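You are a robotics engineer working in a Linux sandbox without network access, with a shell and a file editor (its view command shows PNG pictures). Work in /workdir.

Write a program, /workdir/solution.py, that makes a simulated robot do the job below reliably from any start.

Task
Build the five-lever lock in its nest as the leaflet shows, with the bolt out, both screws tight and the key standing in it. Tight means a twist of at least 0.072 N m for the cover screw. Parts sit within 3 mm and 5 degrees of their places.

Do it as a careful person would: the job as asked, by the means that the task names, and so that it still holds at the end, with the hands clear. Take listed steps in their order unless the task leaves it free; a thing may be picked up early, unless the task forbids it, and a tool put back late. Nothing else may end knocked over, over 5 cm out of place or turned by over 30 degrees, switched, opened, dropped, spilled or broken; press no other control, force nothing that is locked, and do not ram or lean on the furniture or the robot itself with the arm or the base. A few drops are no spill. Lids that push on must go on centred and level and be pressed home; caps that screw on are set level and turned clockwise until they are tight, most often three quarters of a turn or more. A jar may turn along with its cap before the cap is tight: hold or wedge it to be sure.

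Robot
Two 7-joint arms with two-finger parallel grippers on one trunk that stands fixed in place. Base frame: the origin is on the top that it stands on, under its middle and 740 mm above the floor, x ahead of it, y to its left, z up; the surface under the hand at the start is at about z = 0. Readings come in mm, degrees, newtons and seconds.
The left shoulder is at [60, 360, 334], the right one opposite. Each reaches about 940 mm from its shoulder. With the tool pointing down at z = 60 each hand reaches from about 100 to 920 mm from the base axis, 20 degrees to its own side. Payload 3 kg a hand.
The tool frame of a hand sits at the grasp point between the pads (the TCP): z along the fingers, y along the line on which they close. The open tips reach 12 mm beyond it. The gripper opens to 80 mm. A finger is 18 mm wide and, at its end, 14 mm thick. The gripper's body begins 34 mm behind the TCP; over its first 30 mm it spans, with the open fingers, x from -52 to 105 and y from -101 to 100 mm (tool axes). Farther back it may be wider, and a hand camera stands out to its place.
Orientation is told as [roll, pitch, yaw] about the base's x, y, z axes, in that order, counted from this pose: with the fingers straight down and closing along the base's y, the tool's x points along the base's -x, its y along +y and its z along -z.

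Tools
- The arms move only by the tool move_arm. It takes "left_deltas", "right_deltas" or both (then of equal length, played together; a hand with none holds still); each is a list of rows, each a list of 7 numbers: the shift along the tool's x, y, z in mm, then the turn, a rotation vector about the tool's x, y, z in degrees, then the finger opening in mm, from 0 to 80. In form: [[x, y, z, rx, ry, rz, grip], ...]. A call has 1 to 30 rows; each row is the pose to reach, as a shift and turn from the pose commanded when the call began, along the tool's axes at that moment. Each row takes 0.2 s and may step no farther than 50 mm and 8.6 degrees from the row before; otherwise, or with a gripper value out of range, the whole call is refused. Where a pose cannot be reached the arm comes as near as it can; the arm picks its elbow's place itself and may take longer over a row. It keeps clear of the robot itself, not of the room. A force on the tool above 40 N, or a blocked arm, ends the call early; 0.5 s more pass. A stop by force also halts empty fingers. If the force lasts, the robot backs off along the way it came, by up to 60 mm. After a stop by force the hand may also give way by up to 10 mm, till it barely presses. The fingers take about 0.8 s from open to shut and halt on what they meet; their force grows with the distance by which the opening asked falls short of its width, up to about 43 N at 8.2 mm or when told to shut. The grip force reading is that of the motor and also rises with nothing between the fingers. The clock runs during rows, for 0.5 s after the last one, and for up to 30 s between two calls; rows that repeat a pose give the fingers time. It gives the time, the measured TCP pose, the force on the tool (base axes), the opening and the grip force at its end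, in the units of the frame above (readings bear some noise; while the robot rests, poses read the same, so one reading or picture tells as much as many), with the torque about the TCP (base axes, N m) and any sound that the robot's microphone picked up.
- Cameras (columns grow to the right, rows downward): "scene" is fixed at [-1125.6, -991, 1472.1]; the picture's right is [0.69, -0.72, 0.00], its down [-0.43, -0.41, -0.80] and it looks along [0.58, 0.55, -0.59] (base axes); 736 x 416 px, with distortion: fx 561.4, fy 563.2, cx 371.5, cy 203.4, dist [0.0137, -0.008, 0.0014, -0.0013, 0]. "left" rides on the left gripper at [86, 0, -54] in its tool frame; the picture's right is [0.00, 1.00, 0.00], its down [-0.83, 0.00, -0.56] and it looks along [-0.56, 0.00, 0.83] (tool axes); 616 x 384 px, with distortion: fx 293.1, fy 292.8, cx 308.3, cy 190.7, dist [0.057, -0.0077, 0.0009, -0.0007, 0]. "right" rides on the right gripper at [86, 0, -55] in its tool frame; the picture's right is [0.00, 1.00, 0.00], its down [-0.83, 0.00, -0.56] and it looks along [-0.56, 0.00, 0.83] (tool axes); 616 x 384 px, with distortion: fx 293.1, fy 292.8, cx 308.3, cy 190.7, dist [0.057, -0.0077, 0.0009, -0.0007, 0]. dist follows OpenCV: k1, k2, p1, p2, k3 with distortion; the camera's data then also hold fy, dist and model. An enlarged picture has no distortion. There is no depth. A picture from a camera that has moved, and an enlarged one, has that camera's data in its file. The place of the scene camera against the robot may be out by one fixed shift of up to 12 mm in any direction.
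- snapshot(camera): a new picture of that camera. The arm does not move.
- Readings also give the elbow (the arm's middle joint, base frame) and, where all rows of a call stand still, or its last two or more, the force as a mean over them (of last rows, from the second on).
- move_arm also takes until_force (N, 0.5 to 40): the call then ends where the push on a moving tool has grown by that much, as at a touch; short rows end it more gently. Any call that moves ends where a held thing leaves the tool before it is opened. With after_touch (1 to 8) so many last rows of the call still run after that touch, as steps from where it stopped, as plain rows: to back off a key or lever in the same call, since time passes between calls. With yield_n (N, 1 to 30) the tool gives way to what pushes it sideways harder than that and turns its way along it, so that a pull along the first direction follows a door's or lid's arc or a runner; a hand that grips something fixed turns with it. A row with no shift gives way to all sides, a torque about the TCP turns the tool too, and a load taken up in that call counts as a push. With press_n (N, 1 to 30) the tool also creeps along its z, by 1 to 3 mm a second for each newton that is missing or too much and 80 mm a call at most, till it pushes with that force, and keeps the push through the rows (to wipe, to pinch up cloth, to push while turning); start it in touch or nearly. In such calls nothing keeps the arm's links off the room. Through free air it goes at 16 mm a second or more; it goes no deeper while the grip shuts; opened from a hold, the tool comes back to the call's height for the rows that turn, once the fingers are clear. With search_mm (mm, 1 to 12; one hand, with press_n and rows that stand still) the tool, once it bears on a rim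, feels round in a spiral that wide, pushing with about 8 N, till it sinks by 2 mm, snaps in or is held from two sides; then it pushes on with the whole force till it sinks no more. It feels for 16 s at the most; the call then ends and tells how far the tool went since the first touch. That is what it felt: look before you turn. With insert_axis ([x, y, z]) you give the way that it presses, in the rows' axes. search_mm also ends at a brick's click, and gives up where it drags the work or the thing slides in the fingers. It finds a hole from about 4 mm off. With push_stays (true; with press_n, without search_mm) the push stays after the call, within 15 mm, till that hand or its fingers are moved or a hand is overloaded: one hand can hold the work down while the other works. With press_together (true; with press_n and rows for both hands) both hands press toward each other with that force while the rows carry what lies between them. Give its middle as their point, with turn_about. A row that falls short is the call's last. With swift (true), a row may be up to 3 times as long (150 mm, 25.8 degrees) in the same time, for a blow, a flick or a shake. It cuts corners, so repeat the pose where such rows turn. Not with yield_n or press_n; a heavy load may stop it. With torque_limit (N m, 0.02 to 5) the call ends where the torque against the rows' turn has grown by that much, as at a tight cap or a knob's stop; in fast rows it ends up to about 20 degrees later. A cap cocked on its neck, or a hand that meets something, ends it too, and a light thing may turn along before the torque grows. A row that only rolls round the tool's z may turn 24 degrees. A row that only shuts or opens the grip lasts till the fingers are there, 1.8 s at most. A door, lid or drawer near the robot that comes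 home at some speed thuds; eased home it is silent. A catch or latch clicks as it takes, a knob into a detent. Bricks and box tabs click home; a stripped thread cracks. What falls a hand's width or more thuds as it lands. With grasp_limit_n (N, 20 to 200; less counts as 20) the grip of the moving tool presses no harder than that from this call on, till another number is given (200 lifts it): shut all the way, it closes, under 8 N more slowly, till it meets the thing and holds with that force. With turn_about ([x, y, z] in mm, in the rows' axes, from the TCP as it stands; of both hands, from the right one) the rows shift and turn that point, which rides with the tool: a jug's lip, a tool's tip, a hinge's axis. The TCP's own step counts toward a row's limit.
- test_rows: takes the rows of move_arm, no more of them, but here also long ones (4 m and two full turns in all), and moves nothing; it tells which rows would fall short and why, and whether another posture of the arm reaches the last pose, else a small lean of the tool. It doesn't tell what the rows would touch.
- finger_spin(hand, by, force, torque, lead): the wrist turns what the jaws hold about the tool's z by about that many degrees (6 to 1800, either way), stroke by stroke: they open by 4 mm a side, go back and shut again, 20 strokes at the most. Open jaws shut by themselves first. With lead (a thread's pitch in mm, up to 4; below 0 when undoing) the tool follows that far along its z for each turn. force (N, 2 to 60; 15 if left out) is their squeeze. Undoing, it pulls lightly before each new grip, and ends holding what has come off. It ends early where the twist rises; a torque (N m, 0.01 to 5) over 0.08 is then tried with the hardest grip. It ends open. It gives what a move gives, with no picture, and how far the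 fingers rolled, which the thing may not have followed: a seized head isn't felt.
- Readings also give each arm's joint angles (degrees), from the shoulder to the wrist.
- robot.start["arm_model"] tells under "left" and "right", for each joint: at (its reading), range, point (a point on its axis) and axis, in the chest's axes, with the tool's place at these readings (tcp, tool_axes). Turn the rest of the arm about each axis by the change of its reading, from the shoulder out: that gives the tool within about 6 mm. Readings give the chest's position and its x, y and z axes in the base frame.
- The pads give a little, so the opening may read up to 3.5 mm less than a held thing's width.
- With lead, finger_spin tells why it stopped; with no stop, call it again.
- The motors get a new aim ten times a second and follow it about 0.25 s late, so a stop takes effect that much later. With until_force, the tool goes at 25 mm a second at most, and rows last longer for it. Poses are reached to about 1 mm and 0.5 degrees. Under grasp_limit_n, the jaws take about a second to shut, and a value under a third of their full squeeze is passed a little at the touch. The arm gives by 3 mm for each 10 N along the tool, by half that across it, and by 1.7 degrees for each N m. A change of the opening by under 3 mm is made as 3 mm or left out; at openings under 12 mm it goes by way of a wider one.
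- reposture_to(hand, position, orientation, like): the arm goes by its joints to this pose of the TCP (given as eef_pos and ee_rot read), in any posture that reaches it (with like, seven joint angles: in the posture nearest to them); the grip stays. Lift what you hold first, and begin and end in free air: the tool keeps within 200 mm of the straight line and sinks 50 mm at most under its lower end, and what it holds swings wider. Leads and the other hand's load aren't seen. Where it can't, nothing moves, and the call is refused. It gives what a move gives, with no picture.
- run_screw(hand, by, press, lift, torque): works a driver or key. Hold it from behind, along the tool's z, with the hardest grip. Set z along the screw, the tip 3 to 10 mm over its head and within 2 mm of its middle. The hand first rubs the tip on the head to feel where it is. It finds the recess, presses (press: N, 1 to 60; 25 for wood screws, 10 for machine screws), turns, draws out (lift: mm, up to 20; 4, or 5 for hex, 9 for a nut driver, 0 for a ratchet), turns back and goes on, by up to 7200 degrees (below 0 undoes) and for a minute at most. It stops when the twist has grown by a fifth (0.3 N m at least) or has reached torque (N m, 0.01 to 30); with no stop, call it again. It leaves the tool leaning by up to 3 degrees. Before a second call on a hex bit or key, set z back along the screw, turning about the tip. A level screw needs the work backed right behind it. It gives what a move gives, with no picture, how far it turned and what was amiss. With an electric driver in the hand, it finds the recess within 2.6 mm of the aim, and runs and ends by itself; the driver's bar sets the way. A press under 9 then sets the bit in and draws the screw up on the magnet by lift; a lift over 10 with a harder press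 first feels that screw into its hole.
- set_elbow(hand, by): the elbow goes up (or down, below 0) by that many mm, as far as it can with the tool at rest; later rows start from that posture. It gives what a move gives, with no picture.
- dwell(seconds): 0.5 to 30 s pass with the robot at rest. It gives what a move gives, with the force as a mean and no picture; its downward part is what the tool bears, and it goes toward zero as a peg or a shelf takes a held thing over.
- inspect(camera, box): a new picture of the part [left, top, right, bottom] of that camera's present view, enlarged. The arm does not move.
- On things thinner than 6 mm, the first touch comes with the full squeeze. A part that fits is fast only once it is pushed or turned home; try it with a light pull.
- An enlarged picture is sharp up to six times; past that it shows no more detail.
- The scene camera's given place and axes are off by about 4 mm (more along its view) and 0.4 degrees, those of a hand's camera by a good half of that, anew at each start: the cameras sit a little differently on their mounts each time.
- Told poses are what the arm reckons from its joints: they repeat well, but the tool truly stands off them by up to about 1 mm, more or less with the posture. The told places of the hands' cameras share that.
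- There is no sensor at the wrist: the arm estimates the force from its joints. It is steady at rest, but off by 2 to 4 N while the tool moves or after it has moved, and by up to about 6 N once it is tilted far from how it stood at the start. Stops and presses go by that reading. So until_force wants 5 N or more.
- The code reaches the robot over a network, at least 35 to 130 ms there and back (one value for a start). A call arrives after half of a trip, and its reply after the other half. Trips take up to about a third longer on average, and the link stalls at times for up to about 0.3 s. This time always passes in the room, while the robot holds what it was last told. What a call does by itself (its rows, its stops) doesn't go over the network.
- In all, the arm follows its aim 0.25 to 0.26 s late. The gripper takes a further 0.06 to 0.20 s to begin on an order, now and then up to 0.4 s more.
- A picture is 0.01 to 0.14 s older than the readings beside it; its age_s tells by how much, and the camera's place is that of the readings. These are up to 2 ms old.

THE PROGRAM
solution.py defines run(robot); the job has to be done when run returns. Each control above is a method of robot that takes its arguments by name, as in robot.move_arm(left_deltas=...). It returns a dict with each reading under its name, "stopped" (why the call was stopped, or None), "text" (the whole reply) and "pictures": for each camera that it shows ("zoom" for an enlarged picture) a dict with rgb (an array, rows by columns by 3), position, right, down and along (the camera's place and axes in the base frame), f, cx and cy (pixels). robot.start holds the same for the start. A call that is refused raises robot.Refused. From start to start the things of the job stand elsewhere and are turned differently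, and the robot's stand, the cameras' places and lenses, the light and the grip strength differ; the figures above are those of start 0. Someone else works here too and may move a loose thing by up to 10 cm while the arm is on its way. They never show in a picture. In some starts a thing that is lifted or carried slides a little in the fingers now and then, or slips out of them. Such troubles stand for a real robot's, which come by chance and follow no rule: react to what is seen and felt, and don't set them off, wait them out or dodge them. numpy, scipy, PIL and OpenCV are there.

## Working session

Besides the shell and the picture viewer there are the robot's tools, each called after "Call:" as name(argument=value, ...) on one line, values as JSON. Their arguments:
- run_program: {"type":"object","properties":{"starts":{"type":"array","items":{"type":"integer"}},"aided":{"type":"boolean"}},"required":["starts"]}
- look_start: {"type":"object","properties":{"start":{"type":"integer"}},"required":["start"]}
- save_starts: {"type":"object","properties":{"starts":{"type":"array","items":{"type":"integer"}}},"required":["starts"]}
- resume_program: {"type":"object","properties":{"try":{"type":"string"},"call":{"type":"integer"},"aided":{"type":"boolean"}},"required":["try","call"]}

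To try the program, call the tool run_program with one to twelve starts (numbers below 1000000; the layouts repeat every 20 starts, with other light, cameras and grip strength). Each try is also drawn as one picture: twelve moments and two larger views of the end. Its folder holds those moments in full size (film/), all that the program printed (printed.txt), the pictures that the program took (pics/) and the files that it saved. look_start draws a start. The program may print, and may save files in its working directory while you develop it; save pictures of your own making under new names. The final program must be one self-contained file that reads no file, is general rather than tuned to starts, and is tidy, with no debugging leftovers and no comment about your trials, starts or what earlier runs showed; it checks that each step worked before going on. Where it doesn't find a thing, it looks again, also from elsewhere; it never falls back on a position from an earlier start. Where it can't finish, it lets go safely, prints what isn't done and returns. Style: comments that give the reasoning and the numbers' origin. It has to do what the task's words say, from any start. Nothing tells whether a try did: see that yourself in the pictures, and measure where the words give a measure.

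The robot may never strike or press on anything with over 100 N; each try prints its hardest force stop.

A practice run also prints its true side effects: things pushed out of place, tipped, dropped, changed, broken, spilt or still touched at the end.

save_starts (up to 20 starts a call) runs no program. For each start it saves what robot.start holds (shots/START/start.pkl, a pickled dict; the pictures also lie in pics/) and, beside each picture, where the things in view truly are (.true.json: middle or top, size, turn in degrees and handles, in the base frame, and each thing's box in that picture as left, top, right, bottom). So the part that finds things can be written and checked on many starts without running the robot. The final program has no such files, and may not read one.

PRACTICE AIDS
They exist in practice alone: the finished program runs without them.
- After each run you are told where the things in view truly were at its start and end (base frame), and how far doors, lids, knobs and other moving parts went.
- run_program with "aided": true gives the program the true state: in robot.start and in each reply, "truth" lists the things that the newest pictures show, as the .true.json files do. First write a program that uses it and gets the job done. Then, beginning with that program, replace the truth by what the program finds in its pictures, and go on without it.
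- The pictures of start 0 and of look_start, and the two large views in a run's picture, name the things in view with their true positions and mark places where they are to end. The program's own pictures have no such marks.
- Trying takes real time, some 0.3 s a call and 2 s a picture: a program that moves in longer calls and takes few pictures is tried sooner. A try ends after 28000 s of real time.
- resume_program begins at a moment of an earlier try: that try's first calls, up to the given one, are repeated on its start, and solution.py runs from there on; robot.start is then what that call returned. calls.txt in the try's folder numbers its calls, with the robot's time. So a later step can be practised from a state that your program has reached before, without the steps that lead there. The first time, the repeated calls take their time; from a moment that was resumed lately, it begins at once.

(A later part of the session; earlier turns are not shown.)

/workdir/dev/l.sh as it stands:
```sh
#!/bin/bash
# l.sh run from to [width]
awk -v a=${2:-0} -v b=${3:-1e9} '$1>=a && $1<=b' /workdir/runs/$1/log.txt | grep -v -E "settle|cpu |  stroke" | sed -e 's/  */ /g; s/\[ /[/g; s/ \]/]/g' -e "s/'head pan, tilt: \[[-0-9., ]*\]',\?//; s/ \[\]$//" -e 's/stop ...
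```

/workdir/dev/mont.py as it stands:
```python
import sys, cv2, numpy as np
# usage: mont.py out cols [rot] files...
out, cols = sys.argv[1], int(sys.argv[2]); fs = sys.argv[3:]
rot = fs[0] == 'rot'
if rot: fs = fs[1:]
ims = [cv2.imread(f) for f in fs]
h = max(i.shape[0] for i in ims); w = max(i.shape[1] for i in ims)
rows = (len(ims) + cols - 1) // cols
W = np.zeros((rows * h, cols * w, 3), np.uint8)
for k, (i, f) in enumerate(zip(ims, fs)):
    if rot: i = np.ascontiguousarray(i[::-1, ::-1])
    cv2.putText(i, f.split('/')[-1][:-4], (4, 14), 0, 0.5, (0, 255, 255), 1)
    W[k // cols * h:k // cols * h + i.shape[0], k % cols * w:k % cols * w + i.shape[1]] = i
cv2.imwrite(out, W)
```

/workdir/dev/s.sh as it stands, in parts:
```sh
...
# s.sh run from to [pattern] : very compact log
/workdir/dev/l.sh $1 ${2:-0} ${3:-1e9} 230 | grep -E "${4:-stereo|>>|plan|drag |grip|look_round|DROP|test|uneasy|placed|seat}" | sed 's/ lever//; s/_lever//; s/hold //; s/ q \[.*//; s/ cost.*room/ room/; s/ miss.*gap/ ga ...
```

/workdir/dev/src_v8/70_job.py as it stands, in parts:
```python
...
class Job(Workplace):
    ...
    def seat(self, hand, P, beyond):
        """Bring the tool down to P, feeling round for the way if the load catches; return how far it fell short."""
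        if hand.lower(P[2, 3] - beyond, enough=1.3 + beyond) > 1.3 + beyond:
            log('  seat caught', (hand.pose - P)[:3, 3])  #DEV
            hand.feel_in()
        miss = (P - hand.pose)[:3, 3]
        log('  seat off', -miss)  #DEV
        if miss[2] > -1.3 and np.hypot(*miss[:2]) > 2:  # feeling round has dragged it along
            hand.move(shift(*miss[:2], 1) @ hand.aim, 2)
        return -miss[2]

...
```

```bash
cd /workdir; dev/l.sh 058_start161 1100 2500 150 | grep -E "peck|placed|>>|held|stereo|head|likeness" | sed 's/change.*//' | head -90; cd runs/058_start161; python3 ../../dev/mont.py /workdir/dev/m.png 3 085_cover.jpg 089_case.jpg 090_screw_1_held.jpg 091_screw_1.jpg 093_screw_1.jpg 094_screw_1_stereo.jpg
```

```text
1102.5 120_screw_1_held q 0.66 [333.47 51.04 51.1 1.47 3.15 -0.47] 
1107.8 peck (0, 0) off [0.62 -0.24 4.15]
1112.3 peck (1.5, 0) off [1.32 -0.04 3.85]
1117.3 peck (-1.5, 0) off [-1.68 0.26 2.45]
1120.1 >> the screw 1 does not look seated
1144.7 124_screw_1_stereo q 0.84 [340.69 51.06 35.77 -1.9 72.45 12.11] TILTED (flat 0.73)
1153.8 127_screw_1_stereo q 0.75 [340.33 51.29 36.78 -5.05 72.07 8.41] TILTED (flat 0.67)
1177.5 130_screw_1_held q 0.75 [330.72 50.58 50.71 -0.93 1.92 149.79] 
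1182.0 peck (0, 0) off [-0.07 -0.14 3.89]
1188.6 peck (1.5, 0) off [-1.17 0.36 3.99]
1193.7 peck (-1.5, 0) off [1.63 -0.94 3.89]
1198.6 peck (3, 0) off [-2.37 1.06 3.79]
1206.1 peck (-3, 0) off [2.83 -1.24 3.79]
1211.1 peck (0.7, 1.2) off [-0.87 -0.74 3.79]
1216.1 peck (0.7, -1.2) off [0.33 1.56 3.79]
1223.3 peck (-0.7, 1.2) off [0.33 -1.34 1.69]
1226.1 placed screw 1 off [-0.06 -2.01 3.7 -1.78 1.48 -2.39]
1226.1 >> the screw 1 does not look seated
1243.8 134_screw_1_stereo q 0.91 [332.83 49.29 41.49 -2.45 5.46 0.22] TILTED (flat 0.39)
1255.6 137_screw_1_stereo q 0.95 [332.88 50.55 40.59 5.51 3.38 0.09] TILTED (flat 0.37)
1266.3 140_screw_1_held q 0.91 [332.62 51.08 49.96 -0.01 3.13 0.05] 
1272.0 peck (0, 0) off [0.02 0.03 3.1]
1279.3 peck (1.5, 0) off [-1.28 -0.47 3.]
1286.0 peck (-1.5, 0) off [1.52 -0.27 3.]
1289.3 peck (3, 0) off [-3.48 0.13 0.5]
1292.1 >> the screw 1 does not look seated
1314.3 144_screw_1_stereo q 0.78 [339.48 47.59 36.85 13.37 71.16 -18.3] TILTED (flat 0.73)
1322.1 146_screw_1_stereo q 0.77 [339.97 47.96 34.36 14.07 69.74 -17.13] TILTED (flat 0.72)
1337.1 149_screw_1_held q 0.65 [334.26 50.55 53.34 5.87 13.43 -30.1] 
1338.9 >> the left arm was stopped
1357.8 152_screw_1_stereo q 0.80 [338. 46.71 35.85 18.16 75.43 -22.84] flat
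1373.8 154_screw_1_stereo q 0.96 [337.49 47.03 36.13 17.66 75.55 -22.21] flat
1373.8 >> the screw 1 needs another grasp
1383.8 156_screw_1_stereo q 0.95 [337.74 47.67 36.18 17.1 75.56 -21.53] flat
1401.7 159_screw_1_held q 0.90 [332.57 52. 50.15 5.41 -9.15 59.68] 
1407.8 peck (0, 0) off [-0.05 0. 1.73]
1410.5 >> the screw 1 does not look seated
1456.0 169_screw_1_stereo q 0.74 [339.38 57.63 35.92 -58.79 60.05 73.98] flat
1456.0 170_screw_1_stereo q 0.23 [465.14 -11.85 -0.6 29.89 155.16 -5.89] TILTED (flat 0.14)
1456.0 171_screw_1_stereo q 0.42 [331.19 160.89 29.31 -179.99 -0.05 -0.02] flat
1482.5 >> the screw 1 needs another grasp
1510.1 175_screw_1_stereo q 0.83 [342.01 58.46 35.46 -60.5 58.9 76.23] flat
1524.0 176_screw_1_held q 0.58 [314.85 -60.87 9.98 1.28 78.6 -0.35] 
1539.5 178_screw_1_stereo q 0.79 [313.95 -57.33 4.79 2.38 77.07 -2.99] flat
1557.1 181_screw_1_held q 0.70 [330.05 49.77 49.94 -0.79 0.07 89.66] 
1565.3 peck (0, 0) off [0.25 -0.01 4.04]
1572.9 peck (1.5, 0) off [0.45 1.39 4.04]
1578.6 peck (-1.5, 0) off [0.35 -1.81 4.24]
1584.0 peck (3, 0) off [-0.05 2.79 4.14]
1589.9 peck (-3, 0) off [0.05 -2.41 4.14]
1595.2 peck (0.7, 1.2) off [-0.95 0.99 1.34]
1598.4 >> the screw 1 does not look seated
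1617.6 185_screw_1_stereo q 0.83 [340.48 53.04 37.95 -3.73 71.88 14.18] TILTED (flat 0.75)
1627.2 188_screw_1_stereo q 0.75 [340.66 52.96 37.79 -6.39 72.08 10.35] TILTED (flat 0.70)
1645.2 191_screw_1_held q 0.73 [332.51 50.67 49.67 -0.94 0.65 119.57] 
1651.2 peck (0, 0) off [0.66 0.04 4.16]
1658.9 peck (1.5, 0) off [-0.34 1.74 4.06]
1663.0 peck (-1.5, 0) off [0.96 -1.86 4.16]
1667.2 peck (3, 0) off [-1.24 2.24 4.16]
1673.2 peck (-3, 0) off [1.76 -2.76 4.06]
1678.0 peck (0.7, 1.2) off [-1.44 0.14 1.26]
1680.9 placed screw 1 off [-1.81 -2.45 3.4 -0.04 0.46 -4.77]
1680.9 >> the screw 1 does not look seated
1695.4 195_screw_1_stereo q 0.95 [330.59 51.48 42.66 -1.74 2.38 -0.02] TILTED (flat 0.28)
1709.6 198_screw_1_stereo q 0.97 [331.35 51.27 43.6 -3.78 4.64 0.01] TILTED (flat 0.32)
1720.3 201_screw_1_held q 0.93 [330.91 51.31 50.69 -0.16 5.08 -0.47] 
1726.9 peck (0, 0) off [-0.53 -0.01 5.38]
1731.8 peck (1.5, 0) off [-1.53 0.39 5.18]
1738.0 peck (-1.5, 0) off [1.07 -0.51 5.38]
1745.8 peck (3, 0) off [-3.43 0.39 2.78]
1748.9 >> the screw 1 does not look seated
1766.0 205_screw_1_stereo q 0.84 [323.96 54.69 37.97 -89.44 11.35 129.56] TILTED (flat 0.70)
1792.9 208_screw_1_stereo q 0.85 [322.31 54.8 37.01 -92.08 19.18 135.88] TILTED (flat 0.75)
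1808.0 211_screw_1_held q 0.75 [330.84 51.26 51.01 0.3 0.25 179.63] 
1815.5 peck (0, 0) off [0.03 -0.84 4.41]
1822.4 peck (1.5, 0) off [-1.07 0.06 1.31]
1825.1 >> the screw 1 does not look seated
1846.2 215_screw_1_stereo q 0.82 [339.27 49.47 35.82 7.32 72.01 -4.25] TILTED (flat 0.75)
1859.9 218_screw_1_stereo q 0.94 [338.5 50.27 36.34 5.85 76.86 -7.36] flat
1879.1 221_screw_1_held q 0.99 [332.38 51.27 50.68 12.5 -8.08 119.2] 
1884.0 peck (0, 0) off [-0.53 0.27 -0.58]
1886.8 placed screw 1 off [1.15 -2.01 2.65 -0.18 0.19 -4.95]
1886.8 >> the screw 1 does not look seated
1898.8 225_screw_1_stereo q 0.92 [327.6 50.52 43.23 0.22 0.13 0.] TILTED (flat 0.28)
1907.2 228_screw_1_stereo q 0.95 [327.57 51.44 41.91 -0.55 -0.7 -0.02] TILTED (flat 0.26)
1918.7 231_screw_1_held q 0.82 [329.87 50.61 50.54 -2.74 -0.01 -0.31] 
1926.3 peck (0, 0) off [0.66 -0.18 3.65]
1932.9 peck (1.5, 0) off [0.76 -1.68 3.75]
1938.7 peck (-1.5, 0) off [0.26 0.82 3.25]
1945.4 peck (3, 0) off [-0.04 -3.58 3.55]
```

View /workdir/dev/m.png

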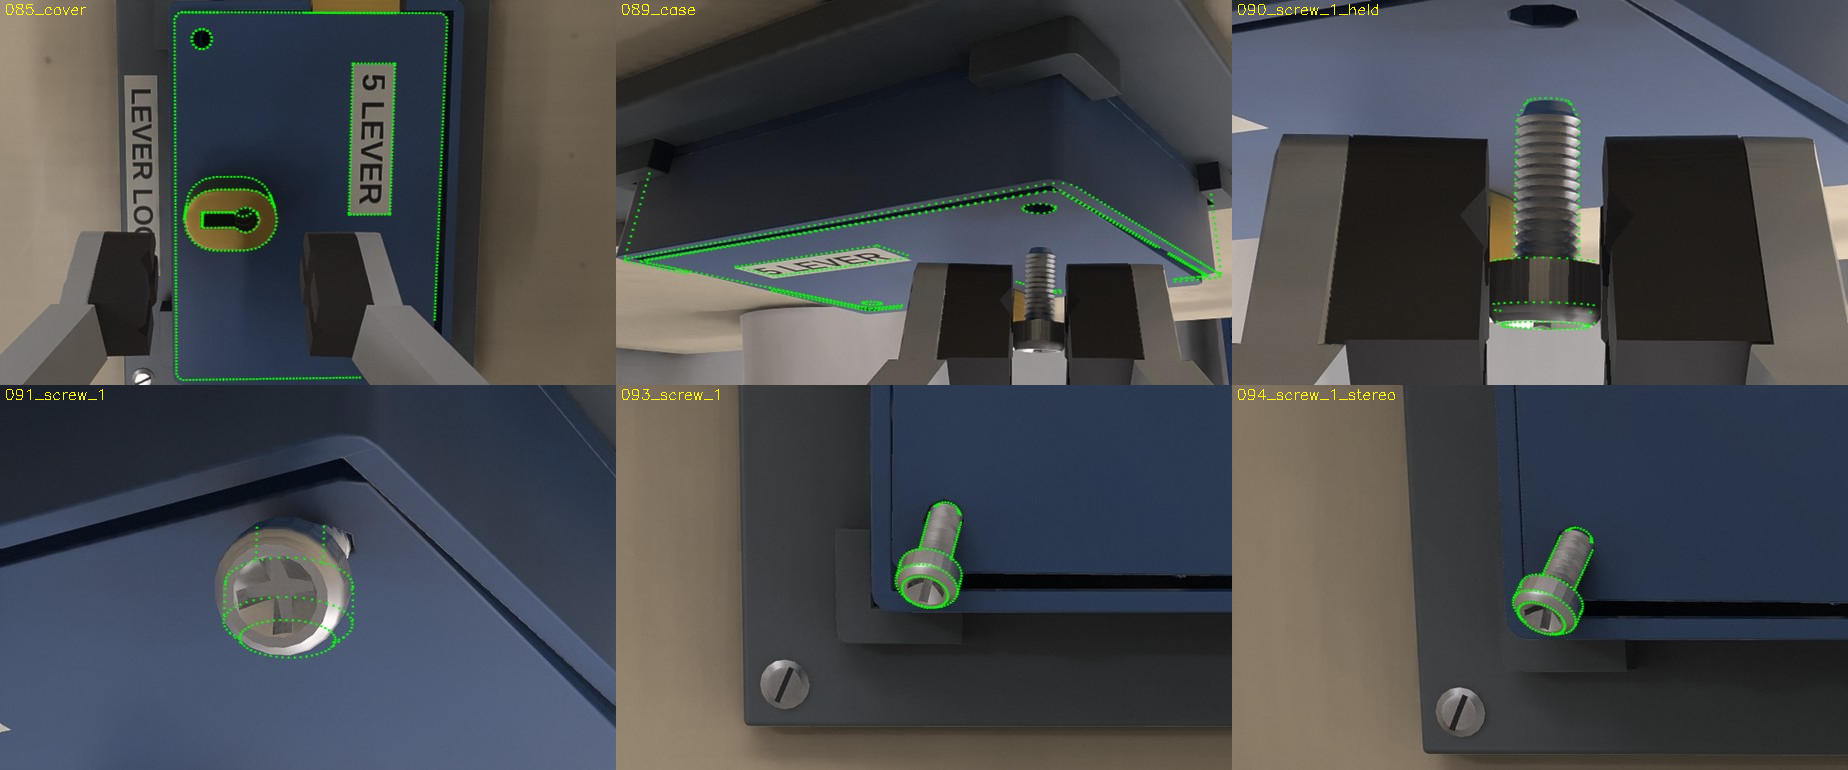

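```bash
cd /workdir; for r in runs/05[68]_* runs/04[6-9]_* runs/05[0-5]_*; do if grep -q "put in screw 1" $r/log.txt; then echo "$(basename $r): $(awk '/===== put in cover/{f=1} /===== put in screw 1/{f=0} f' $r/log.txt | grep -E "seat |placed|>> the|cover_held" | sed -e 's/^ *[0-9.]* *//; s/  */ /g; s/\[ /[/g; s/ \]/]/g; s/.*cover_held.*change/H/; s/ slid.*//; s/placed cover off/P/; s/seat off/S/; s/seat caught/C/; s/the cover does not look seated/NOT/' | tr '\n' ' ' | cut -c1-260) | screws: $(grep -c 'screw . does not look' $r/log.txt)"; fi; done
```

```text
056_start153: H [-0.73 -0.1 0.41 -0.07 0.01 0.18] S [-0.78 -0.15 -0.21] P [0.15 0.61 -0.24 -0.06 0.13 -0.03]  | screws: 0
056_start154: H [-0.19 -0.06 -0.04 -0.16 -0.42 0.12] S [-0.32 -0.16 0.19] P [-0.05 0.06 0.13 0. -0.09 0.01]  | screws: 0
056_start155: H [-0.05 0.01 -0.22 -0.18 -0.38 0.04] S [0.53 -0.22 -0.41] P [0.32 0.33 -0.24 0.06 -0.01 0.12]  | screws: 0
056_start156: H [-1.17 0.07 0.18 -0.01 0.05 -0.36] S [-0.59 -0.64 0.15] P [0.41 1.03 1.85 1.25 0.83 -0.26] >> NOT H [0.14 0.04 0.92 -0.32 -1.19 0.66] S [0.28 0.47 0.07] P [-0.15 -0.17 -0.39 0.96 -0.13 0.03]  | screws: 1
056_start158: H [0.33 0.03 -0.1 -0.04 -0.31 -0.] S [-0.07 0.22 -0.16] P [-0.32 -0.22 -0.1 0.82 0.01 0.02]  | screws: 0
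058_start161: >> the right arm was stopped on its way >> the right arm was stopped on its way >> the right arm was stopped on its way >> the right arm was stopped on its way >> the right arm was stopped on its way >> the right arm was stopped on its way H [-0.9 -0.01 -0.11  | screws: 13
058_start166: H [-0.56 -0.04 0.35 -0.08 -0.17 0.35] S [-0.67 -0.17 1.13] P [0.63 0.88 1.73 1.49 0.5 0.41] >> NOT  | screws: 1
058_start168: H [0.1 -0.02 -0.02 -0.02 -0.62 0.17] S [0.11 0.16 -0.07] P [-0.17 0.35 -0.33 0.06 -0.13 0.08]  | screws: 0
058_start173: H [-1.17 -0.02 0.36 -0.09 -0.26 -0.62] C [-0.28 0.7 1.66] S [-1.88 0.5 -1.04] P [0.07 -0.36 -0.33 0.33 0.09 0.11]  | screws: 1
058_start177: H [0.34 -0.07 0.08 -0.34 -0.53 0.08] S [0.31 -0.37 -0.17] P [0.5 0.59 -0.4 0.99 0.9 0.08]  | screws: 0
058_start179: H [0.03 -0.06 -0.13 -0.19 -0.13 0.02] S [0.28 -0.37 0.67] P [-0.83 -0.35 -0.06 0.7 -0.01 0.1]  | screws: 1
049_start127: H [-0.17 0.02 -0.06 -0.09 -0.34 -0.24] S [0.4 0.45 0.24] P [-0.18 0.31 -0.16 0.05 0.07 0.14]  | screws: 0
049_start128: H [-0.45 -0.02 -0.03 0.03 -0.34 -0.07] S [0.24 -0.23 0.15] P [0.35 0.34 -0.4 0.07 0.03 0.04]  | screws: 0
049_start131: H [0.3 0.04 0.21 -0.15 -2.95 -0.17] S [-0.71 0.37 0.7] P [0.6 -1.97 0.4 0.24 1.7 -0.24] >> NOT H [0.23 -0.01 -0.02 -0.1 -0.03 0.32] S [-0.14 0.13 -0.27] P [-0.27 0. -0.62 0.03 -0.22 -0.02]  | screws: 0
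049_start132: H [-0.16 0.02 0.05 -0. -0.46 -0.14] S [0.39 0.22 0.92] P [0.04 -0.16 0.46 -0.08 -0.17 -0.03]  | screws: 0
049_start133: H [0.63 0.01 -0.6 -0.79 0.53 -0.32] S [0.3 0.35 -0.22] P [0.12 -0.11 0.06 0.04 -0.22 0.21]  | screws: 0
049_start140: H [-0.79 0.02 -0.2 0.12 -0.7 0.07] S [0.53 0.35 -0.54] P [-0.4 -0.35 0.08 0. 0.19 -0.31]  | screws: 0
049_start144: H [-0.32 -0.02 0.09 -0.09 -0.02 0.31] S [-0.01 -0.27 0.4] P [-0.56 -0.63 0.87 0.62 -0.33 -0.11]  | screws: 0
050_start128: H [-0.26 -0. 0.08 0.04 -0.36 0.14] S [-0.32 -0.13 0.17] P [0.44 0.16 -0.59 0.07 0.05 -0.12]  | screws: 0
050_start133: H [-0.06 -0.04 -0.08 -0.04 -0.28 0.11] S [0.11 0.23 0.12] P [-0.08 -0.19 -0.1 -0.01 0. 0.11]  | screws: 0
050_start135: H [-0.07 0.03 0.06 0.05 -0.43 -0.27] S [0.31 -0.28 -0.11] P [0.1 0.16 -0.33 0.77 0.28 -0.11]  | screws: 0
050_start136: H [-0.18 0.05 0.28 -0.14 0.23 -0.14] C [-0.01 0.15 1.56] S [-1.51 0.95 -1.04] P [0.13 -0.87 0.61 0.76 0.25 0.02]  | screws: 0
051_start137:  | screws: 1
051_start138: H [-0.14 0.05 0.1 0.41 -3.22 0.09] C [0.26 0.1 2.64] S [-3.64 -0.5 -1.36] P [1.91 -1.64 4.09 0.36 0.58 -0.01] >> NOT H [0.23 0.04 0.75 0.09 3.52 -0.32] C [-0.15 -0.48 4.11] S [1.75 -0.28 -0.19] >> NOT H [0.1 0.04 0.85 0.49 3.59 -0.48] C [0.27 0.28 3.87] S [2.7 | screws: 2
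054_start37: H [-0.14 -0.03 -0.24 -0.09 -0.65 0.04] S [-0.13 0.14 0.02] P [-0.25 -0.01 -0.24 -0.04 -0.07 0.02]  | screws: 0grep: runs/052_start17/log.txt: No such file or directory
```

```bash
cd /workdir; for r in 056_start156 058_start166 058_start173 058_start179; do echo == $r; dev/l.sh $r 0 3000 150 | grep -v -E "limber|_case_first|round_|spot" | grep -B4 -A4 -E "screw . does not look" | sed 's/ miss.*gap/ gap/; s/change.*//' | cut -c1-130; done
```

```text
== 056_start156
 723.8 ! right [262.5 92.3 48.] gap 8.4 19.9 q [127 40 -51 140 -18 11 101] [ "TOUCH row 7
 723.8 peck (0, 0) off [0.01 0.13 0.11]
 726.5 101_screw_2 q 0.94 [270.69 94.93 38.12 -0.89 0.17 -89.99] 
 726.5 placed screw 2 off [0.55 -2.05 -0.23 -0.67 -0.46 0.03]
 726.5 >> the screw 2 does not look seated
 734.8 103_screw_2 q 0.93 [272.12 94.96 37.98 -2.16 -0.54 -176.49] 
 741.2 104_screw_2_stereo q 0.88 [272.02 94.93 38.04 -1.57 1.92 -0.23] TILTED (flat 0.28)
 741.2 look_round 1.81
 741.2 105_case q 0.94 [302.83 47.96 0.62 -0.03 0.07 -89.81] 
== 058_start166
 418.9 ! right [324.1 1.8 49.2] gap 8.1 20.1 q [117 37 -43 150 42 -5 41] ["TOUCH row 6
 418.9 peck (0, 0) off [0.12 0.02 0.58]
 421.7 069_screw_1 q 0.89 [332.35 0.86 37.83 -0.95 0.2 -94.68] 
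 421.7 placed screw 1 off [0.95 -2.35 -0.19 -0.73 -0.47 -4.81]
 421.7 >> the screw 1 does not look seated
 429.6 unwind right 0 [144. 34. -71. 154. 38. 8. 40.] [53. -20. 1. 140. 0. 60. -45.]
 435.3 071_screw_1 q 0.97 [334.58 0.85 38.13 -0.49 2.7 103.56] 
 441.2 072_screw_1_stereo q 0.96 [334.43 0.54 36.83 -8.12 3.82 0.15] TILTED (flat 0.44)
 441.2 look_round 1.94
== 058_start173
 566.0 ! right [261.8 145.3 47.7] gap 7.8 27.8 q [114 38 -41 131 -21 15 101] ["TOUCH row 5
 566.0 peck (0, 0) off [0.12 0.15 0.34]
 568.8 086_screw_2 q 0.90 [269.6 144.43 37.54 -1.13 0.6 -94.87] 
 568.8 placed screw 2 off [0.63 -2.13 -0.26 -1.09 -0.33 -4.93]
 568.8 >> the screw 2 does not look seated
 577.6 088_screw_2 q 0.95 [271.57 144.57 38.05 -1.44 1.73 -49.6] 
 586.0 089_screw_2_stereo q 0.93 [271.31 144.53 38.66 -1.1 5.67 0.45] TILTED (flat 0.29)
 586.0 look_round 1.90
 586.0 090_case q 0.95 [302.69 97.34 0.19 0.05 -0. -89.95] 
== 058_start179
 380.6 067_screw_1_held q 0.67 [330.53 3.53 50.68 -30.56 -16.04 -117.66] 
 386.6 ! left [340.8 4. 52.4] gap 8.5 19.0 q [75 20 -19 145 18 16 -81] ["TOUCH row 7
 388.1 peck (0, 0) off [0.06 -0.97 0.97]
 391.4 068_screw_1 q 0.44 [331.67 4.48 37.55 -0.04 0.18 -84.69] 
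 391.4 >> the screw 1 does not look seated
 401.8 070_screw_1 q 0.81 [335.59 -3.61 30.74 61.18 58.9 -73.84] 
 407.1 071_screw_1_stereo q 0.78 [335.45 -3.62 37.21 61.52 58.44 -77.3] flat
 407.1 look_round 1.60
 407.1 072_case q 0.79 [302.57 48.39 0.37 -0.05 -0.14 -90.03] 
```

```bash
cd /workdir; dev/l.sh 058_start168 0 3000 220 | grep -v -E "limber|_case_first|round_|spot" | grep -B8 -A12 -E "did not shut" ; grep -n -i "force" runs/058_start168/log.txt | grep -v changed | cut -c1-300 | head -5; dev/l.sh 058_start173 0 3000 170 | awk '/===== put in key/{f=1} f' | grep -v -E "limber|_case_first|round_|spot"
```

```text
 64.5 placed bolt off [-0.59 -0.58 -0.02 -0.17 0.42 0.1]
 64.5 >> done: put in the bolt
 64.5 ===== put in red lever t 64.5
 64.5 plan red lever right hold (-47, 0, 1) pitch 0 yaw -178 -> 91 lean 0 cost 4.5 room 2.3 1.0 
 75.7 015_red_lever q 0.92 [334.83 292.24 12.9 0.18 -0.23 1.85] 
 77.7 016_red_lever_stereo q 0.94 [334.75 292.41 12.53 0.15 0.01 1.97] flat
 82.4 ! right [287.8 290.8 24.6] miss [0.02 0.04 1.77] F [1.0, -0.5, 0.4] gap 30.9 0.1 q [52 52 21 90 -26 42 -97] ['stopped in row 1 (right hand): the force on the tool passed its limit at 40 N (the readings are from aft
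 82.4 grip short 1.2 off [0.02 -0.04 -1.38] right [287.8 290.8 24.6] miss [0. 0. 0.] F [1.0, -0.5, 0.4] gap 30.9 0.1 q [52 52 21 90 -26 42 -97] ['stopped in row 1 (right hand): the force on the tool passed its limit at 4
 82.4 >> the fingers did not shut on the red lever
 105.4 018_red_lever q 0.99 [333.53 294.02 13.1 -0.17 -0.18 3.82] 
 107.9 019_red_lever_stereo q 0.98 [333.44 294.08 11.65 -0.07 0.1 3.8] flat
 107.9 look_round 1.95
 107.9 plan red lever left hold (-47, 0, 1) pitch 20 yaw 4 -> -89 lean 20 cost 4.8 room 2.3 1.0 
 112.4 020_red_lever q 0.98 [333.27 293.74 12.59 0.45 0.11 3.79] 
 113.8 021_red_lever_stereo q 0.98 [333.22 293.82 12.72 0.29 0.02 3.76] flat
 119.7 grip short -0.1 off [-0.33 0.09 -0.05] left [285.4 290.7 25.7] miss [1.59 0.47 -1.09] F [-1.0, 2.3, 1.7] gap 22.8 27.8 q [9 9 8 170 15 21 6]
 129.3 023_case q 0.89 [301.75 97.95 0.1 0.04 0. -90.] change [-0.33 -1.67 -0.18 0.01 0.13 0.01]
 129.3 024_red_lever_held q 0.98 [315.77 63.95 36.51 0.63 -0.25 -88.83] change [-0.3 0.04 0.01 0.08 0.11 0.59]
 135.4 seat off [-0.18 0.48 0.28]
 137.8 025_red_lever q 0.95 [315.11 64.37 14.73 1.14 0.11 -87.51] 
 137.8 placed red lever off [-0.43 1.36 0.64 0.63 0.77 2.48]
48:  82.4    ! right [287.8 290.8  24.6] miss [0.02 0.04 1.77] F [1.0, -0.5, 0.4] gap 30.9 0.1 q [ 52  52  21  90 -26  42 -97] ['stopped in row 1 (right hand): the force on the tool passed its limit at 40 N (the readings are from after the stop); the commanded pose is now the measured one']
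49:  82.4   grip short 1.2 off [ 0.02 -0.04 -1.38] right [287.8 290.8  24.6] miss [0. 0. 0.] F [1.0, -0.5, 0.4] gap 30.9 0.1 q [ 52  52  21  90 -26  42 -97] ['stopped in row 1 (right hand): the force on the tool passed its limit at 40 N (the readings are from after the stop); the commanded pose is n
 787.7 ===== put in key t 787.7
 787.7 plan key right hold (0, 0, 63.1) pitch 46 yaw 90 -> 90 lean 46 cost 3.2 room 30.0 25.3 
 794.3 109_key q 0.43 [263.71 -286.54 3.35 0.23 0.39 -99.33] 
 794.3 >> the key is not where it was
 799.1 111_key q 0.95 [263.89 -272.68 7.81 -0.28 0.86 -89.76] 
 804.2 112_key_stereo q 0.93 [265.86 -273.21 2.9 0.87 -1.01 -89.89] flat
 804.2 look_round 1.77
 804.2 plan key right hold (0, 0, 63.1) pitch 46 yaw 90 -> 90 lean 46 cost 3.6 room 30.0 25.3 
 809.6 113_key q 0.97 [266.21 -274.54 2.61 1. -0.93 -89.95] 
 810.9 114_key_stereo q 0.96 [264.96 -274.47 4.09 -0.1 -0.11 -89.96] flat
 816.8 grip short -0.2 off [0.06 -0.15 0.34] right [265.1 -272.3 75.8] miss [0.15 -0.29 0.11] F [-1.1, -2.0, 4.1] gap 24.6 44.0 q [48 4 -5 165 -40 54 -10]
 825.2 foretold [67. 33. 7. 102. -15. 91. -9.] [52. 36. 24. 101. -22. 93. -4.]
 827.1 116_case q 0.95 [303.27 96.19 0.37 -0.08 0.04 -90.] change [0.24 -1.73 0.22 -0.26 0.17 -0.14]
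 827.1 117_key_held q 0.84 [290.57 108.81 46.89 6.87 8.15 -90.99] change [-3.3 -5.99 5.4 -0.56 -9.67 1.37]
 833.0 ! right [278.2 95.4 104.] miss [-0.03 0.16 16.22] F [-1.7, -2.4, 3.2] gap 24.4 44.0 q [55 46 20 90 -27 103 -6] ["TOUCH row 13
 834.2 ! right [278.3 95.2 103.8] miss [0.1 -0.2 16.79] F [-2.5, -1.9, 2.3] gap 24.4 44.1 q [55 46 20 90 -27 103 -6] ["TOUCH row 3
 834.2 seat caught [0.07 -0.04 15.79]
 846.5 ! right [281.8 94. 56.] miss [3.5 -1.2 -47.8] F [-0.1, -4.2, 2.9] gap 24.4 44.0 q [57 53 18 86 -28 102 -5] ['the right tool went since the first touch: [3.5, -2.0,
 846.5 felt right [281.8 94. 56.] miss [0. 0. 0.] F [-0.1, -4.2, 2.9] gap 24.4 44.0 q [57 53 18 86 -28 102 -5] ['the right tool went since the first touch: [3.5, -2.0, -4
 846.5 seat off [3.57 -1.24 -32.01]
 850.4 118_key q 0.32 [281.88 95.5 14.31 -0.23 -0.11 -90.15] 
 850.4 >> the key does not look seated
 858.2 120_key q 0.93 [292.63 32.18 32.57 -50.41 -65.87 -64.72] 
 861.8 121_key_stereo q 0.93 [292.78 32.37 33.51 -49.41 -65.96 -65.88] TILTED (flat 0.58)
 861.8 look_round 1.86
 861.8 plan key right hold (0, 0, 63.1) pitch 30 yaw 131 -> 119 lean 55 cost 6.0 room 0.4 8.9 
 861.8 uneasy right 0.3 [52. 28. 25. 118. -41. 63. -27.]
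 861.8 plan key right hold (0, 0, 63.1) pitch 40 yaw 76 -> 70 lean 45 cost 6.7 room 1.0 13.1 
 870.1 122_key q 0.90 [292.82 30.88 33.96 -49.55 -66.28 -66.] 
 871.4 123_key_stereo q 0.78 [293.19 31.18 34.76 -48.13 -67. -67.58] TILTED (flat 0.41)
 877.4 grip short 0.0 off [0.32 0.16 0.23] right [278.7 92.5 58.3] miss [-0.25 -0.34 0.17] F [-2.1, 0.8, 1.1] gap 24.4 44.0 q [65 40 2 102 -7 78 -5]
 886.3 125_case q 0.86 [302.85 95.43 -0.25 0. -0.04 -89.86] change [0.76 -0.42 -0.62 0.1 -0. 0.14]
 886.3 126_key_held q 0.87 [284.4 96.77 50.63 0.71 1.24 -86.78] change [-0.29 -0.11 1.3 -3.44 0.49 0.33]
 894.6 seat off [0.16 0.21 0.07]
 897.5 127_key q 0.90 [284.02 94.43 10.44 0.87 -1.5 -89.85] 
 897.5 placed key off [-0.04 0.17 -0.3 1.48 -0.38 0.01]
 897.5 >> done: put in the key
 903.6 128_case q 0.94 [302.76 97.15 0.16 0.01 0.05 -90.03] change [-1.72 -0.08 0.41 -0.06 0.06 -0.16]
 903.6 129_bolt q 0.93 [315.23 111.79 11.16 0.02 0.03 -90.06] 
```

```bash
cd /workdir/runs/058_start173; grep -E "_key |survey key" log.txt | head -4 | cut -c1-150; grep key_held log.txt | cut -c1-250; python3 ../../dev/mont.py /workdir/dev/m.png 3 002_key.jpg 003_key.jpg 109_key.jpg 117_key_held.jpg 118_key.jpg 126_key_held.jpg
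```

```text
   9.9   survey key block [ 262.72 -247.04   -0.01   -0.11    0.06   89.79] merit 1.28 q 0.74
   9.9    002_key q 0.17 [ 264.79 -216.59    2.93    0.68   -0.87   95.65] 
   9.9    003_key q 0.83 [ 264.51 -272.86    2.86    0.17    0.09  -89.89] 
 794.3    109_key q 0.43 [ 263.71 -286.54    3.35    0.23    0.39  -99.33] 
 827.1    117_key_held q 0.84 [290.57 108.81  46.89   6.87   8.15 -90.99] change [-3.3  -5.99  5.4  -0.56 -9.67  1.37] slid q 0.84 [-3.3  -5.99  5.4  -0.56 -9.67  1.37]
 886.3    126_key_held q 0.87 [284.4   96.77  50.63   0.71   1.24 -86.78] change [-0.29 -0.11  1.3  -3.44  0.49  0.33] slid q 0.87 [-0.29 -0.11  1.3  -3.44  0.49  0.33]
```

View /workdir/dev/m.png

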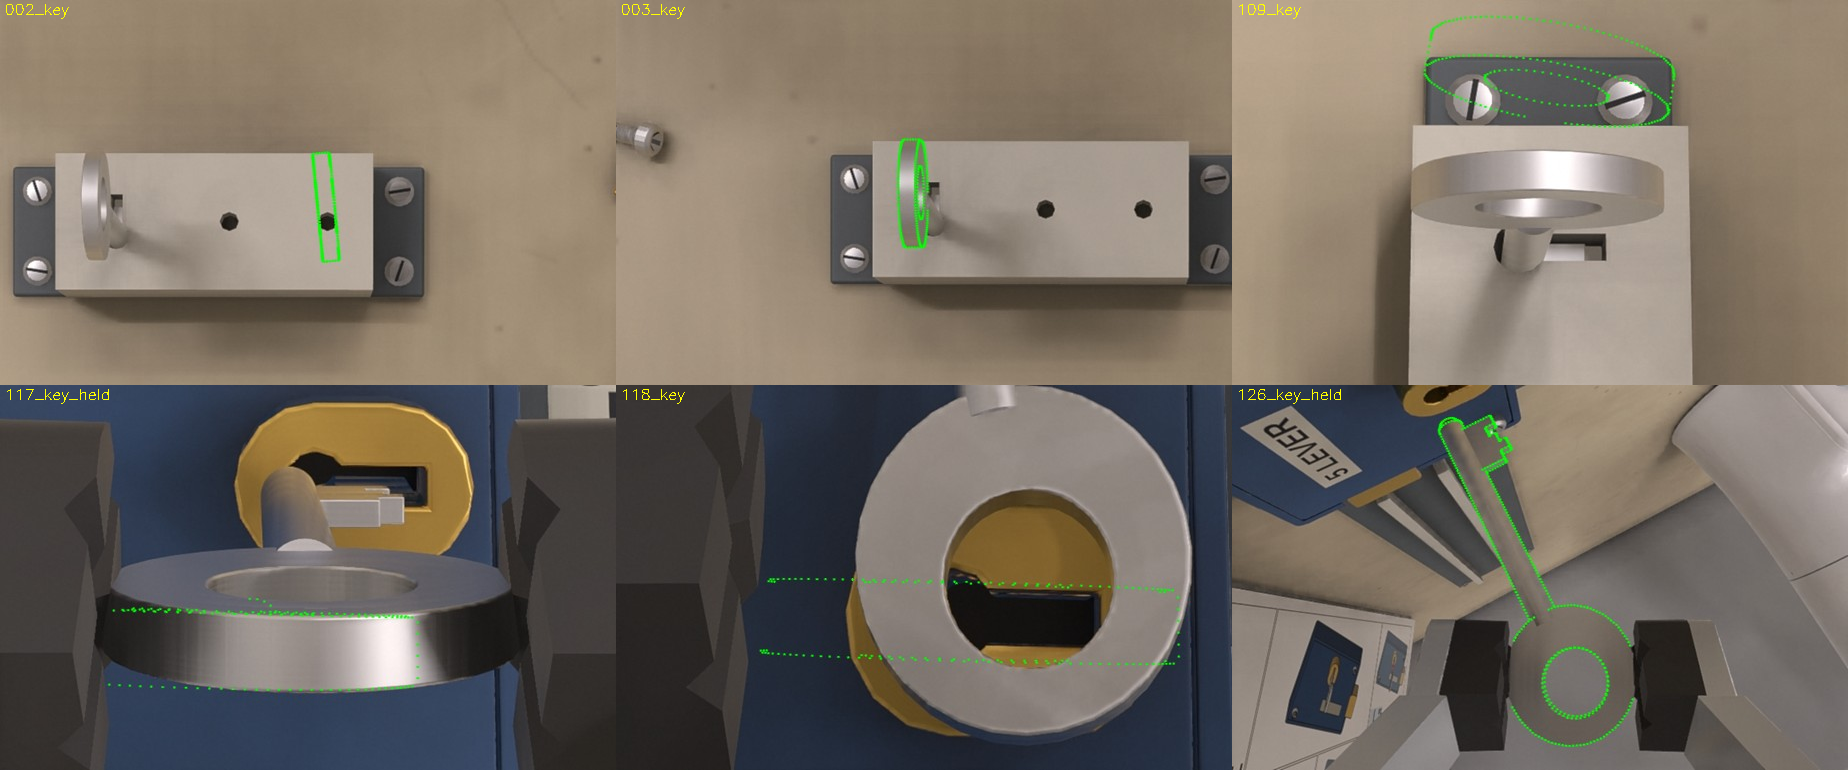

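```bash
cd /workdir; cat src/30_vision.py
```

```text
# ----------------------------------------------------------------------------------------------
# Seeing: fit an edge model to pictures
# ----------------------------------------------------------------------------------------------

def told_camera(picture):
    axes = np.array([picture['right'], picture['down'], picture['along']], float).T
    return frame(picture['position'], Rotation.from_matrix(axes).as_matrix())


class View:
    """An undistorted picture, the pose of its camera (eye), and the hand that took it."""

    def __init__(self, picture, eye, hand, tool):
        self.rgb = picture['rgb']
        self.image = cv2.GaussianBlur(self.rgb.astype(np.float32), (0, 0), 0.6)
        self.eye, self.hand, self.tool = eye, hand, tool
        self.screens = [(jaws_shape(hand.gap), tool)]  # (shape, pose) of what blocks the sight
        self.gap = hand.gap  #DEV
        self.focal, self.centre = picture['f'], np.array([picture['cx'], picture['cy']], float)
        self.size = np.array(self.rgb.shape[1::-1])

    def project(self, points):
        Q = apply(inv(self.eye), points)
        return self.centre + self.focal * Q[..., :2] / np.maximum(Q[..., 2:], 1)

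    def inside(self, pixels, margin=3):
        return (pixels > margin).all(-1) & (pixels < self.size - 1 - margin).all(-1)

    def colours(self, pixels):
        pixels = pixels.astype(np.float32)
        return cv2.remap(self.image, pixels[..., 0], pixels[..., 1], cv2.INTER_LINEAR, borderMode=cv2.BORDER_REPLICATE)

    def scale(self, points):
        """Pixels per mm at these points."""
        return self.focal / np.linalg.norm(points - self.eye[:3, 3], axis=-1)

    def screened(self, points, screens=()):
        hidden = np.zeros(len(points), bool)
        for shape, T in [*self.screens, *screens]:
            back = inv(T)
            P, eye = apply(back, points), apply(back, self.eye[:3, 3])
            middle, radius = shape.ball
            ray = (P - eye) / np.linalg.norm(P - eye, axis=1)[:, None]
            near = np.linalg.norm(np.cross(ray, middle - eye), axis=1) < radius
            if near.any():
                hidden[near] |= shape.hides(P[near], eye, -0.05)
        return hidden

    def unexplained(self, screens=(), margin=0.0):
        """A mask of the picture without the screens and so many mm round them."""
        mask = np.ones(self.size[::-1], np.uint8)
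        for shape, T in [*self.screens, *screens]:
            width = int(np.clip(margin * self.scale(T[:3, 3]), 2, 12))
            for solid in shape.solids:
                if not solid.plain and apply(inv(self.eye) @ T, solid.corners)[:, 2].min() > 20:
                    hull = cv2.convexHull(self.project(apply(T, solid.corners)).astype(np.int32))
                    cv2.fillPoly(mask, [hull], 0)
                    cv2.polylines(mask, [hull], True, 0, 2 * width)
            for pixel in self.project(apply(T, shape.points[shape.showing(apply(inv(T), self.eye[:3, 3]))])).astype(int).tolist():
                cv2.circle(mask, pixel, width, 0, -1)
        return mask

    def between_edges(self, screens):
        """A mask of the picture without the edges that the screens show, so that what lies on them is left."""
        mask = self.unexplained()
        for shape, T in screens:
            k = self.visible(shape, T, [screen for screen in screens if screen[1] is not T])
            ends = [self.project(apply(T, shape.points[k] + a * shape.step * shape.along[k])) for a in (-0.5, 0.5)]
            px = self.scale(T[:3, 3])
            cv2.polylines(mask, np.stack(ends, 1).astype(np.int32), False, 0, math.ceil(2 * px))
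            for P in shape.fixings:
                cv2.circle(mask, self.project(apply(T, P)).astype(int).tolist(), round(6 * px), 0, -1)
        return mask

    def visible(self, shape, T, screens=()):
        """Indices of the edge points that should show."""
        k = shape.showing(apply(inv(T), self.eye[:3, 3]))
        k = k[self.inside(self.project(apply(T, shape.points[k])))]
        return k[~self.screened(apply(T, shape.points[k]), screens)]

    def tangents(self, shape, T, k):
        pixels = self.project(apply(T, shape.points[k]))
        step = self.project(apply(T, shape.points[k] + 0.1 * shape.along[k])) - pixels
        return pixels, step / np.linalg.norm(step, axis=1)[:, None]

    def edges(self, shape, T, k, reach):
        """The best picture edge within reach mm across each point: its pixel, normal and a weight of 0 to 1."""
        pixels, tangent = self.tangents(shape, T, k)
        normal = np.c_[-tangent[:, 1], tangent[:, 0]]
        scale = np.median(self.scale(apply(T, shape.points[k])))
        r = max(reach * scale, 1.5)
        s = np.arange(-int(r + 5), int(r + 5) + 1)
        across = pixels[:, None] + s[None, :, None] * normal[:, None]
        spread = 0.3 * min(shape.step * scale, 10)
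        profile = np.mean([self.colours(across + a * spread * tangent[:, None]) for a in (-1, -0.5, 0, 0.5, 1)], 0)
        slope = np.linalg.norm(gaussian_filter1d(profile, 0.9, axis=1, order=1), axis=2)
        peak = (slope > np.roll(slope, 1, 1)) & (slope >= np.roll(slope, -1, 1)) & (np.abs(s) <= r)
        # Near edges count for more, and strong ones only a little more, so that highlights don't win.
        j = (peak * np.minimum(slope, 3 + 0.25 * slope) * np.exp(-(s / r) ** 2)).argmax(1)
        i = np.arange(len(k))
        a, b, c = slope[i, j - 1], slope[i, j], slope[i, (j + 1) % len(s)]
        offset = s[j] + np.clip(0.5 * (a - c) / np.minimum(a - 2 * b + c, -1e-6), -0.5, 0.5)
        grain = max(0.5, 1.5 * np.percentile(slope, 30))
        weight = peak[i, j] * np.clip((b - grain) / (2 * grain), 0, 1)
        return pixels + offset[:, None] * normal, normal, weight

    def agreement(self, shape, T, screens=()):
        """The share of the expected edges that are there, with the right direction."""
        k = self.visible(shape, T, screens)
        if len(k) < 5:
            return 0.0
        pixels, tangent = self.tangents(shape, T, k)
        found, normal, weight = self.edges(shape, T, k, 0.35)
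        across, along = (np.linalg.norm(self.colours((found + step)[None]) - self.colours((found - step)[None]), axis=2)[0]
                         for step in (normal, tangent))
        # A pose that is mostly out of sight must not pass on a few edges.
        expected = max(len(k), 0.4 * len(shape.showing(apply(inv(T), self.eye[:3, 3]))))
        return (weight * (across > 1.5 * along)).sum() / expected


class Fit:
    """A pose found in pictures; its quality is the share of the expected edges that were there."""

    def __init__(self, pose, views, shape, screens=()):
        self.pose, self.views = pose, views
        self.quality = np.mean([view.agreement(shape, pose, screens) for view in views])
        # Hidden edges count against a fit here, or one that is sunk into a screen would win.
        self.merit = self.quality + np.mean([view.agreement(shape, pose) for view in views])
        self.shape = shape  #DEV


def best(fits):
    return max(fits, key=lambda fit: fit.merit, default=None)


def refine(views, shape, guess, spread, reaches=(2.0, 1.2, 0.8, 0.5, 0.35, 0.3), screens=(), about=None):
    """Move the guess till the shape's edges lie on those of the pictures.

    spread tells how far it is likely to be off (mm and degrees), along and about the axes of the
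    frame `about`; by default those of the base, at the shape's origin.
    """
    about = frame(guess[:3, 3]) if about is None else about
    rest = inv(about) @ guess
    prior = np.diag(1 / np.square(np.asarray(spread, float)))
    x = np.zeros(6)
    for reach in reaches:
        T = about @ from_six(x) @ rest
        nudged = [about @ from_six(x + 0.01 * e) @ rest for e in np.eye(6)]
        H, g = prior.copy(), -prior @ x
        for view in views:
            k = view.visible(shape, T, screens)
            if len(k) < 5:
                continue
            found, normal, weight = view.edges(shape, T, k, reach)
            scale = view.scale(apply(T, shape.points[k]))
            misses = [((view.project(apply(U, shape.points[k])) - found) * normal).sum(1) / scale for U in [T] + nudged]
            J = (np.array(misses[1:]) - misses[0]).T / 0.01
            # Neighbouring points share their errors, so each counts as good to 0.3 mm only.
            weight = weight / (1 + (misses[0] / (0.5 * reach)) ** 2) ** 2 / 0.3 ** 2
            H += J.T @ (weight[:, None] * J)
            g -= J.T @ (weight * misses[0])
        x += np.linalg.solve(H, g)
    return Fit(about @ from_six(x) @ rest, views, shape, screens)


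def scan(view, shape, guesses, reach, cell, keep=4, mask=None, plane=np.eye(4)):
    """Slide each guessed pose up to reach mm along the plane's x and y; return the best (score, pose).

    The picture is redrawn on a few planes at the heights of the shape's edges, where sliding the
    thing just shifts its edges.  The score compares edge directions only, so it depends on neither
    light nor colour.
    """
    eye = apply(inv(plane), view.eye[:3, 3])
    centre = apply(inv(plane) @ guesses[0], shape.ball[0])
    spacing = 1.5 * cell * abs(eye[2] - centre[2]) / reach  # keeps the parallax under a cell
    templates = []
    for T in guesses:
        k = shape.showing(apply(inv(T), view.eye[:3, 3]), 160)
        U = inv(plane) @ T
        ray, along = apply(U, shape.points[k]) - eye, shape.along[k] @ U[:3, :3].T
        layer = np.round((eye[2] + ray[:, 2] - centre[2]) / spacing).astype(int)
        ray /= ray[:, 2:]
        spot = eye + ray * (centre[2] + layer * spacing - eye[2])[:, None]
        along = along - ray * along[:, 2:]
        doubled = np.exp(2j * np.arctan2(along[:, 1], along[:, 0]))
        direction = np.round(np.angle(doubled) / np.pi * 6).astype(int) % 12
        crosswise = (doubled * doubled.sum().conj()).real < 0
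        templates.append(np.c_[crosswise, layer, direction, np.round((spot - centre)[:, :2] / cell).astype(int)])
    r, pad = math.ceil(reach / cell), int(np.abs(np.concatenate(templates)[:, 3:]).max())
    zoom = min(1.0, 1.3 / (cell * view.scale(apply(plane, centre))))
    image, mask = (cv2.resize(a, None, fx=zoom, fy=zoom, interpolation=cv2.INTER_AREA)
                   for a in (view.image, np.float32(view.unexplained() if mask is None else mask)))
    square = np.array(box(-1, 1, -1, 1), np.float32) * (r + pad)

    @functools.lru_cache(maxsize=None)
    def field(layer):
        pixels = view.project(apply(plane, centre + np.c_[square * cell, [layer * spacing] * 4]))
        warp = cv2.getPerspectiveTransform(square + (r + pad), ((pixels + 0.5) * zoom - 0.5).astype(np.float32))
        flat, seen = (cv2.warpPerspective(a, warp, (2 * (r + pad) + 1,) * 2, flags=cv2.INTER_LINEAR | cv2.WARP_INVERSE_MAP)
                      for a in (image, mask))
        gx, gy = cv2.Sobel(flat, -1, 1, 0, scale=1 / 8), cv2.Sobel(flat, -1, 0, 1, scale=1 / 8)
        xx, yy, xy = (cv2.transform(a * b, np.ones((1, 3))) for a, b in ((gx, gx), (gy, gy), (gx, gy)))
        norm = xx + yy + 12 + 4 * np.median((xx + yy)[::4, ::4])
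        return [cv2.GaussianBlur(cv2.erode(seen, None) * a / norm, (0, 0), 0.8) for a in (yy - xx, -2 * xy)]

    @functools.lru_cache(maxsize=None)
    def response(layer, direction):
        a = direction * np.pi / 6
        return cv2.addWeighted(field(layer)[0], 100 * np.cos(a), field(layer)[1], 100 * np.sin(a), 0, dtype=cv2.CV_16S)

    peaks = []
    for T, template in zip(guesses, templates):
        sums = np.zeros((2, 2 * r + 1, 2 * r + 1), np.int16)
        for group, layer, direction, u, v in (template + (0, 0, 0, pad, pad)).tolist():
            sums[group] += response(layer, direction)[v:v + 2 * r + 1, u:u + 2 * r + 1]
        # Lengthwise and crosswise edges both have to be there, or any long line would score well.
        score = cv2.multiply(np.maximum(sums[0], 0), sums[1], dtype=cv2.CV_32F)
        full = 100 ** 2 * (np.bincount(template[:, 0], minlength=2) + 2).prod()
        for _ in range(min(keep, math.ceil(reach / shape.ball[1]))):
            _, top, _, (u, v) = cv2.minMaxLoc(score)
            peaks.append((math.sqrt(max(top, 0) / full), plane @ shift((u - r) * cell, (v - r) * cell) @ inv(plane) @ T))
            cv2.circle(score, (u, v), int(shape.ball[1] / cell), 0, -1)
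    return distinct(peaks, shape, 4 * cell, keep)


def distinct(peaks, shape, within, keep):
    """The best of these (score, pose), without those whose points all lie near a better one's."""
    probes, kept, seen = shape.points[::len(shape.points) // 12], [], []
    for score, T in sorted(peaks, key=lambda peak: -peak[0]):
        P = apply(T, probes)
        if len(kept) < keep and all(np.linalg.norm(P - Q, axis=1).max() > within for Q in seen):
            kept.append((score, T))
            seen.append(P)
    return kept


def spun(shape, T, cell, sweep=180):
    """The pose T, turned about the vertical in steps that move no point by more than 2.5 cells."""
    middle, radius = shape.ball
    n = math.ceil(math.radians(sweep) * radius / (2.5 * cell))
    about = frame(apply(T, middle))
    return [about @ turn(rz=a) @ inv(about) @ T for a in np.linspace(-sweep, sweep, 2 * n + 1)[sweep == 180:]]


def hue_match(view, shape, T, reach=0.0):
    """Slide a pose by up to reach mm till it covers a patch whose hue differs from the ground; return (score, pose).

    This is for bright steel: its rim mirrors the bench, and its shadow has sharper edges than it has itself.
    """
    eye, middle, cell = view.eye[:3, 3], apply(T, shape.ball[0]), 0.35
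    sight = (middle - eye) / np.linalg.norm(middle - eye)
    across = np.linalg.svd(sight[None])[2][1:]
    n, r = round((shape.ball[1] + 2) / cell), round(reach / cell)
    grid = middle + cell * np.dstack(np.mgrid[-n - r:n + r + 1, -n - r:n + r + 1]) @ across
    hue = np.log(cv2.GaussianBlur(view.colours(view.project(grid)), (0, 0), 0.7) + 6)
    hue -= hue.mean(2, keepdims=True)
    inner = np.s_[r:r + 2 * n + 1, r:r + 2 * n + 1]
    behind = apply(inv(T), eye + 1.5 * (grid[inner].reshape(-1, 3) - eye))
    body = np.uint8(shape.hides(behind, apply(inv(T), eye), -0.1)).reshape(2 * n + 1, -1)
    inside, outside = (cell * cv2.distanceTransform(mask, cv2.DIST_L2, 3) for mask in (body, 1 - body))
    core, halo = inside > 1, (outside > 0) & (outside < 2)
    ground = np.median(hue[inner][halo], 0)
    contrast = np.linalg.norm(hue[inner][core] - ground, axis=1)
    grey = np.median(hue[inner][core][contrast >= np.median(contrast)], 0)
    alike = np.exp(-(np.linalg.norm(hue - grey, axis=2) / max(0.6 * np.linalg.norm(grey - ground), 0.07)) ** 4)
    scores = cv2.matchTemplate(np.float32(alike), np.float32(core / core.sum() - halo / halo.sum()), cv2.TM_CCORR)
    _, score, _, (v, u) = cv2.minMaxLoc(scores)
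    ray = middle + cell * np.array([u - r, v - r]) @ across - eye
    return score, shift(*(eye + ray * (middle - eye)[2] / ray[2] - middle)) @ T


def spots(view, screens, z=4.0, keep=12):
    """Places at height z where something small and unexplained shows: (strength, place), best first."""
    mask = view.unexplained(screens, 3.0)
    gx, gy = (cv2.Sobel(view.image.mean(2), -1, *order, scale=1 / 8) for order in ((1, 0), (0, 1)))
    weight = mask / (gx * gx + gy * gy + 25)
    px = view.focal / (view.eye[2, 3] - z)
    xx, yy, xy = (cv2.GaussianBlur(a * weight, (0, 0), 4 * px) for a in (gx * gx, gy * gy, gx * gy))
    strength = (xx + yy) / 2 - np.hypot((xx - yy) / 2, xy)  # great only where edges run in all directions
    found = []
    for _ in range(keep):
        _, top, _, pixel = cv2.minMaxLoc(strength)
        ray = view.eye[:3, :3] @ np.r_[(pixel - view.centre) / view.focal, 1]
        found.append((top, view.eye[:3, 3] + ray * (z - view.eye[2, 3]) / ray[2]))
        cv2.circle(strength, pixel, int(18 * px), 0, -1)
    return found
```

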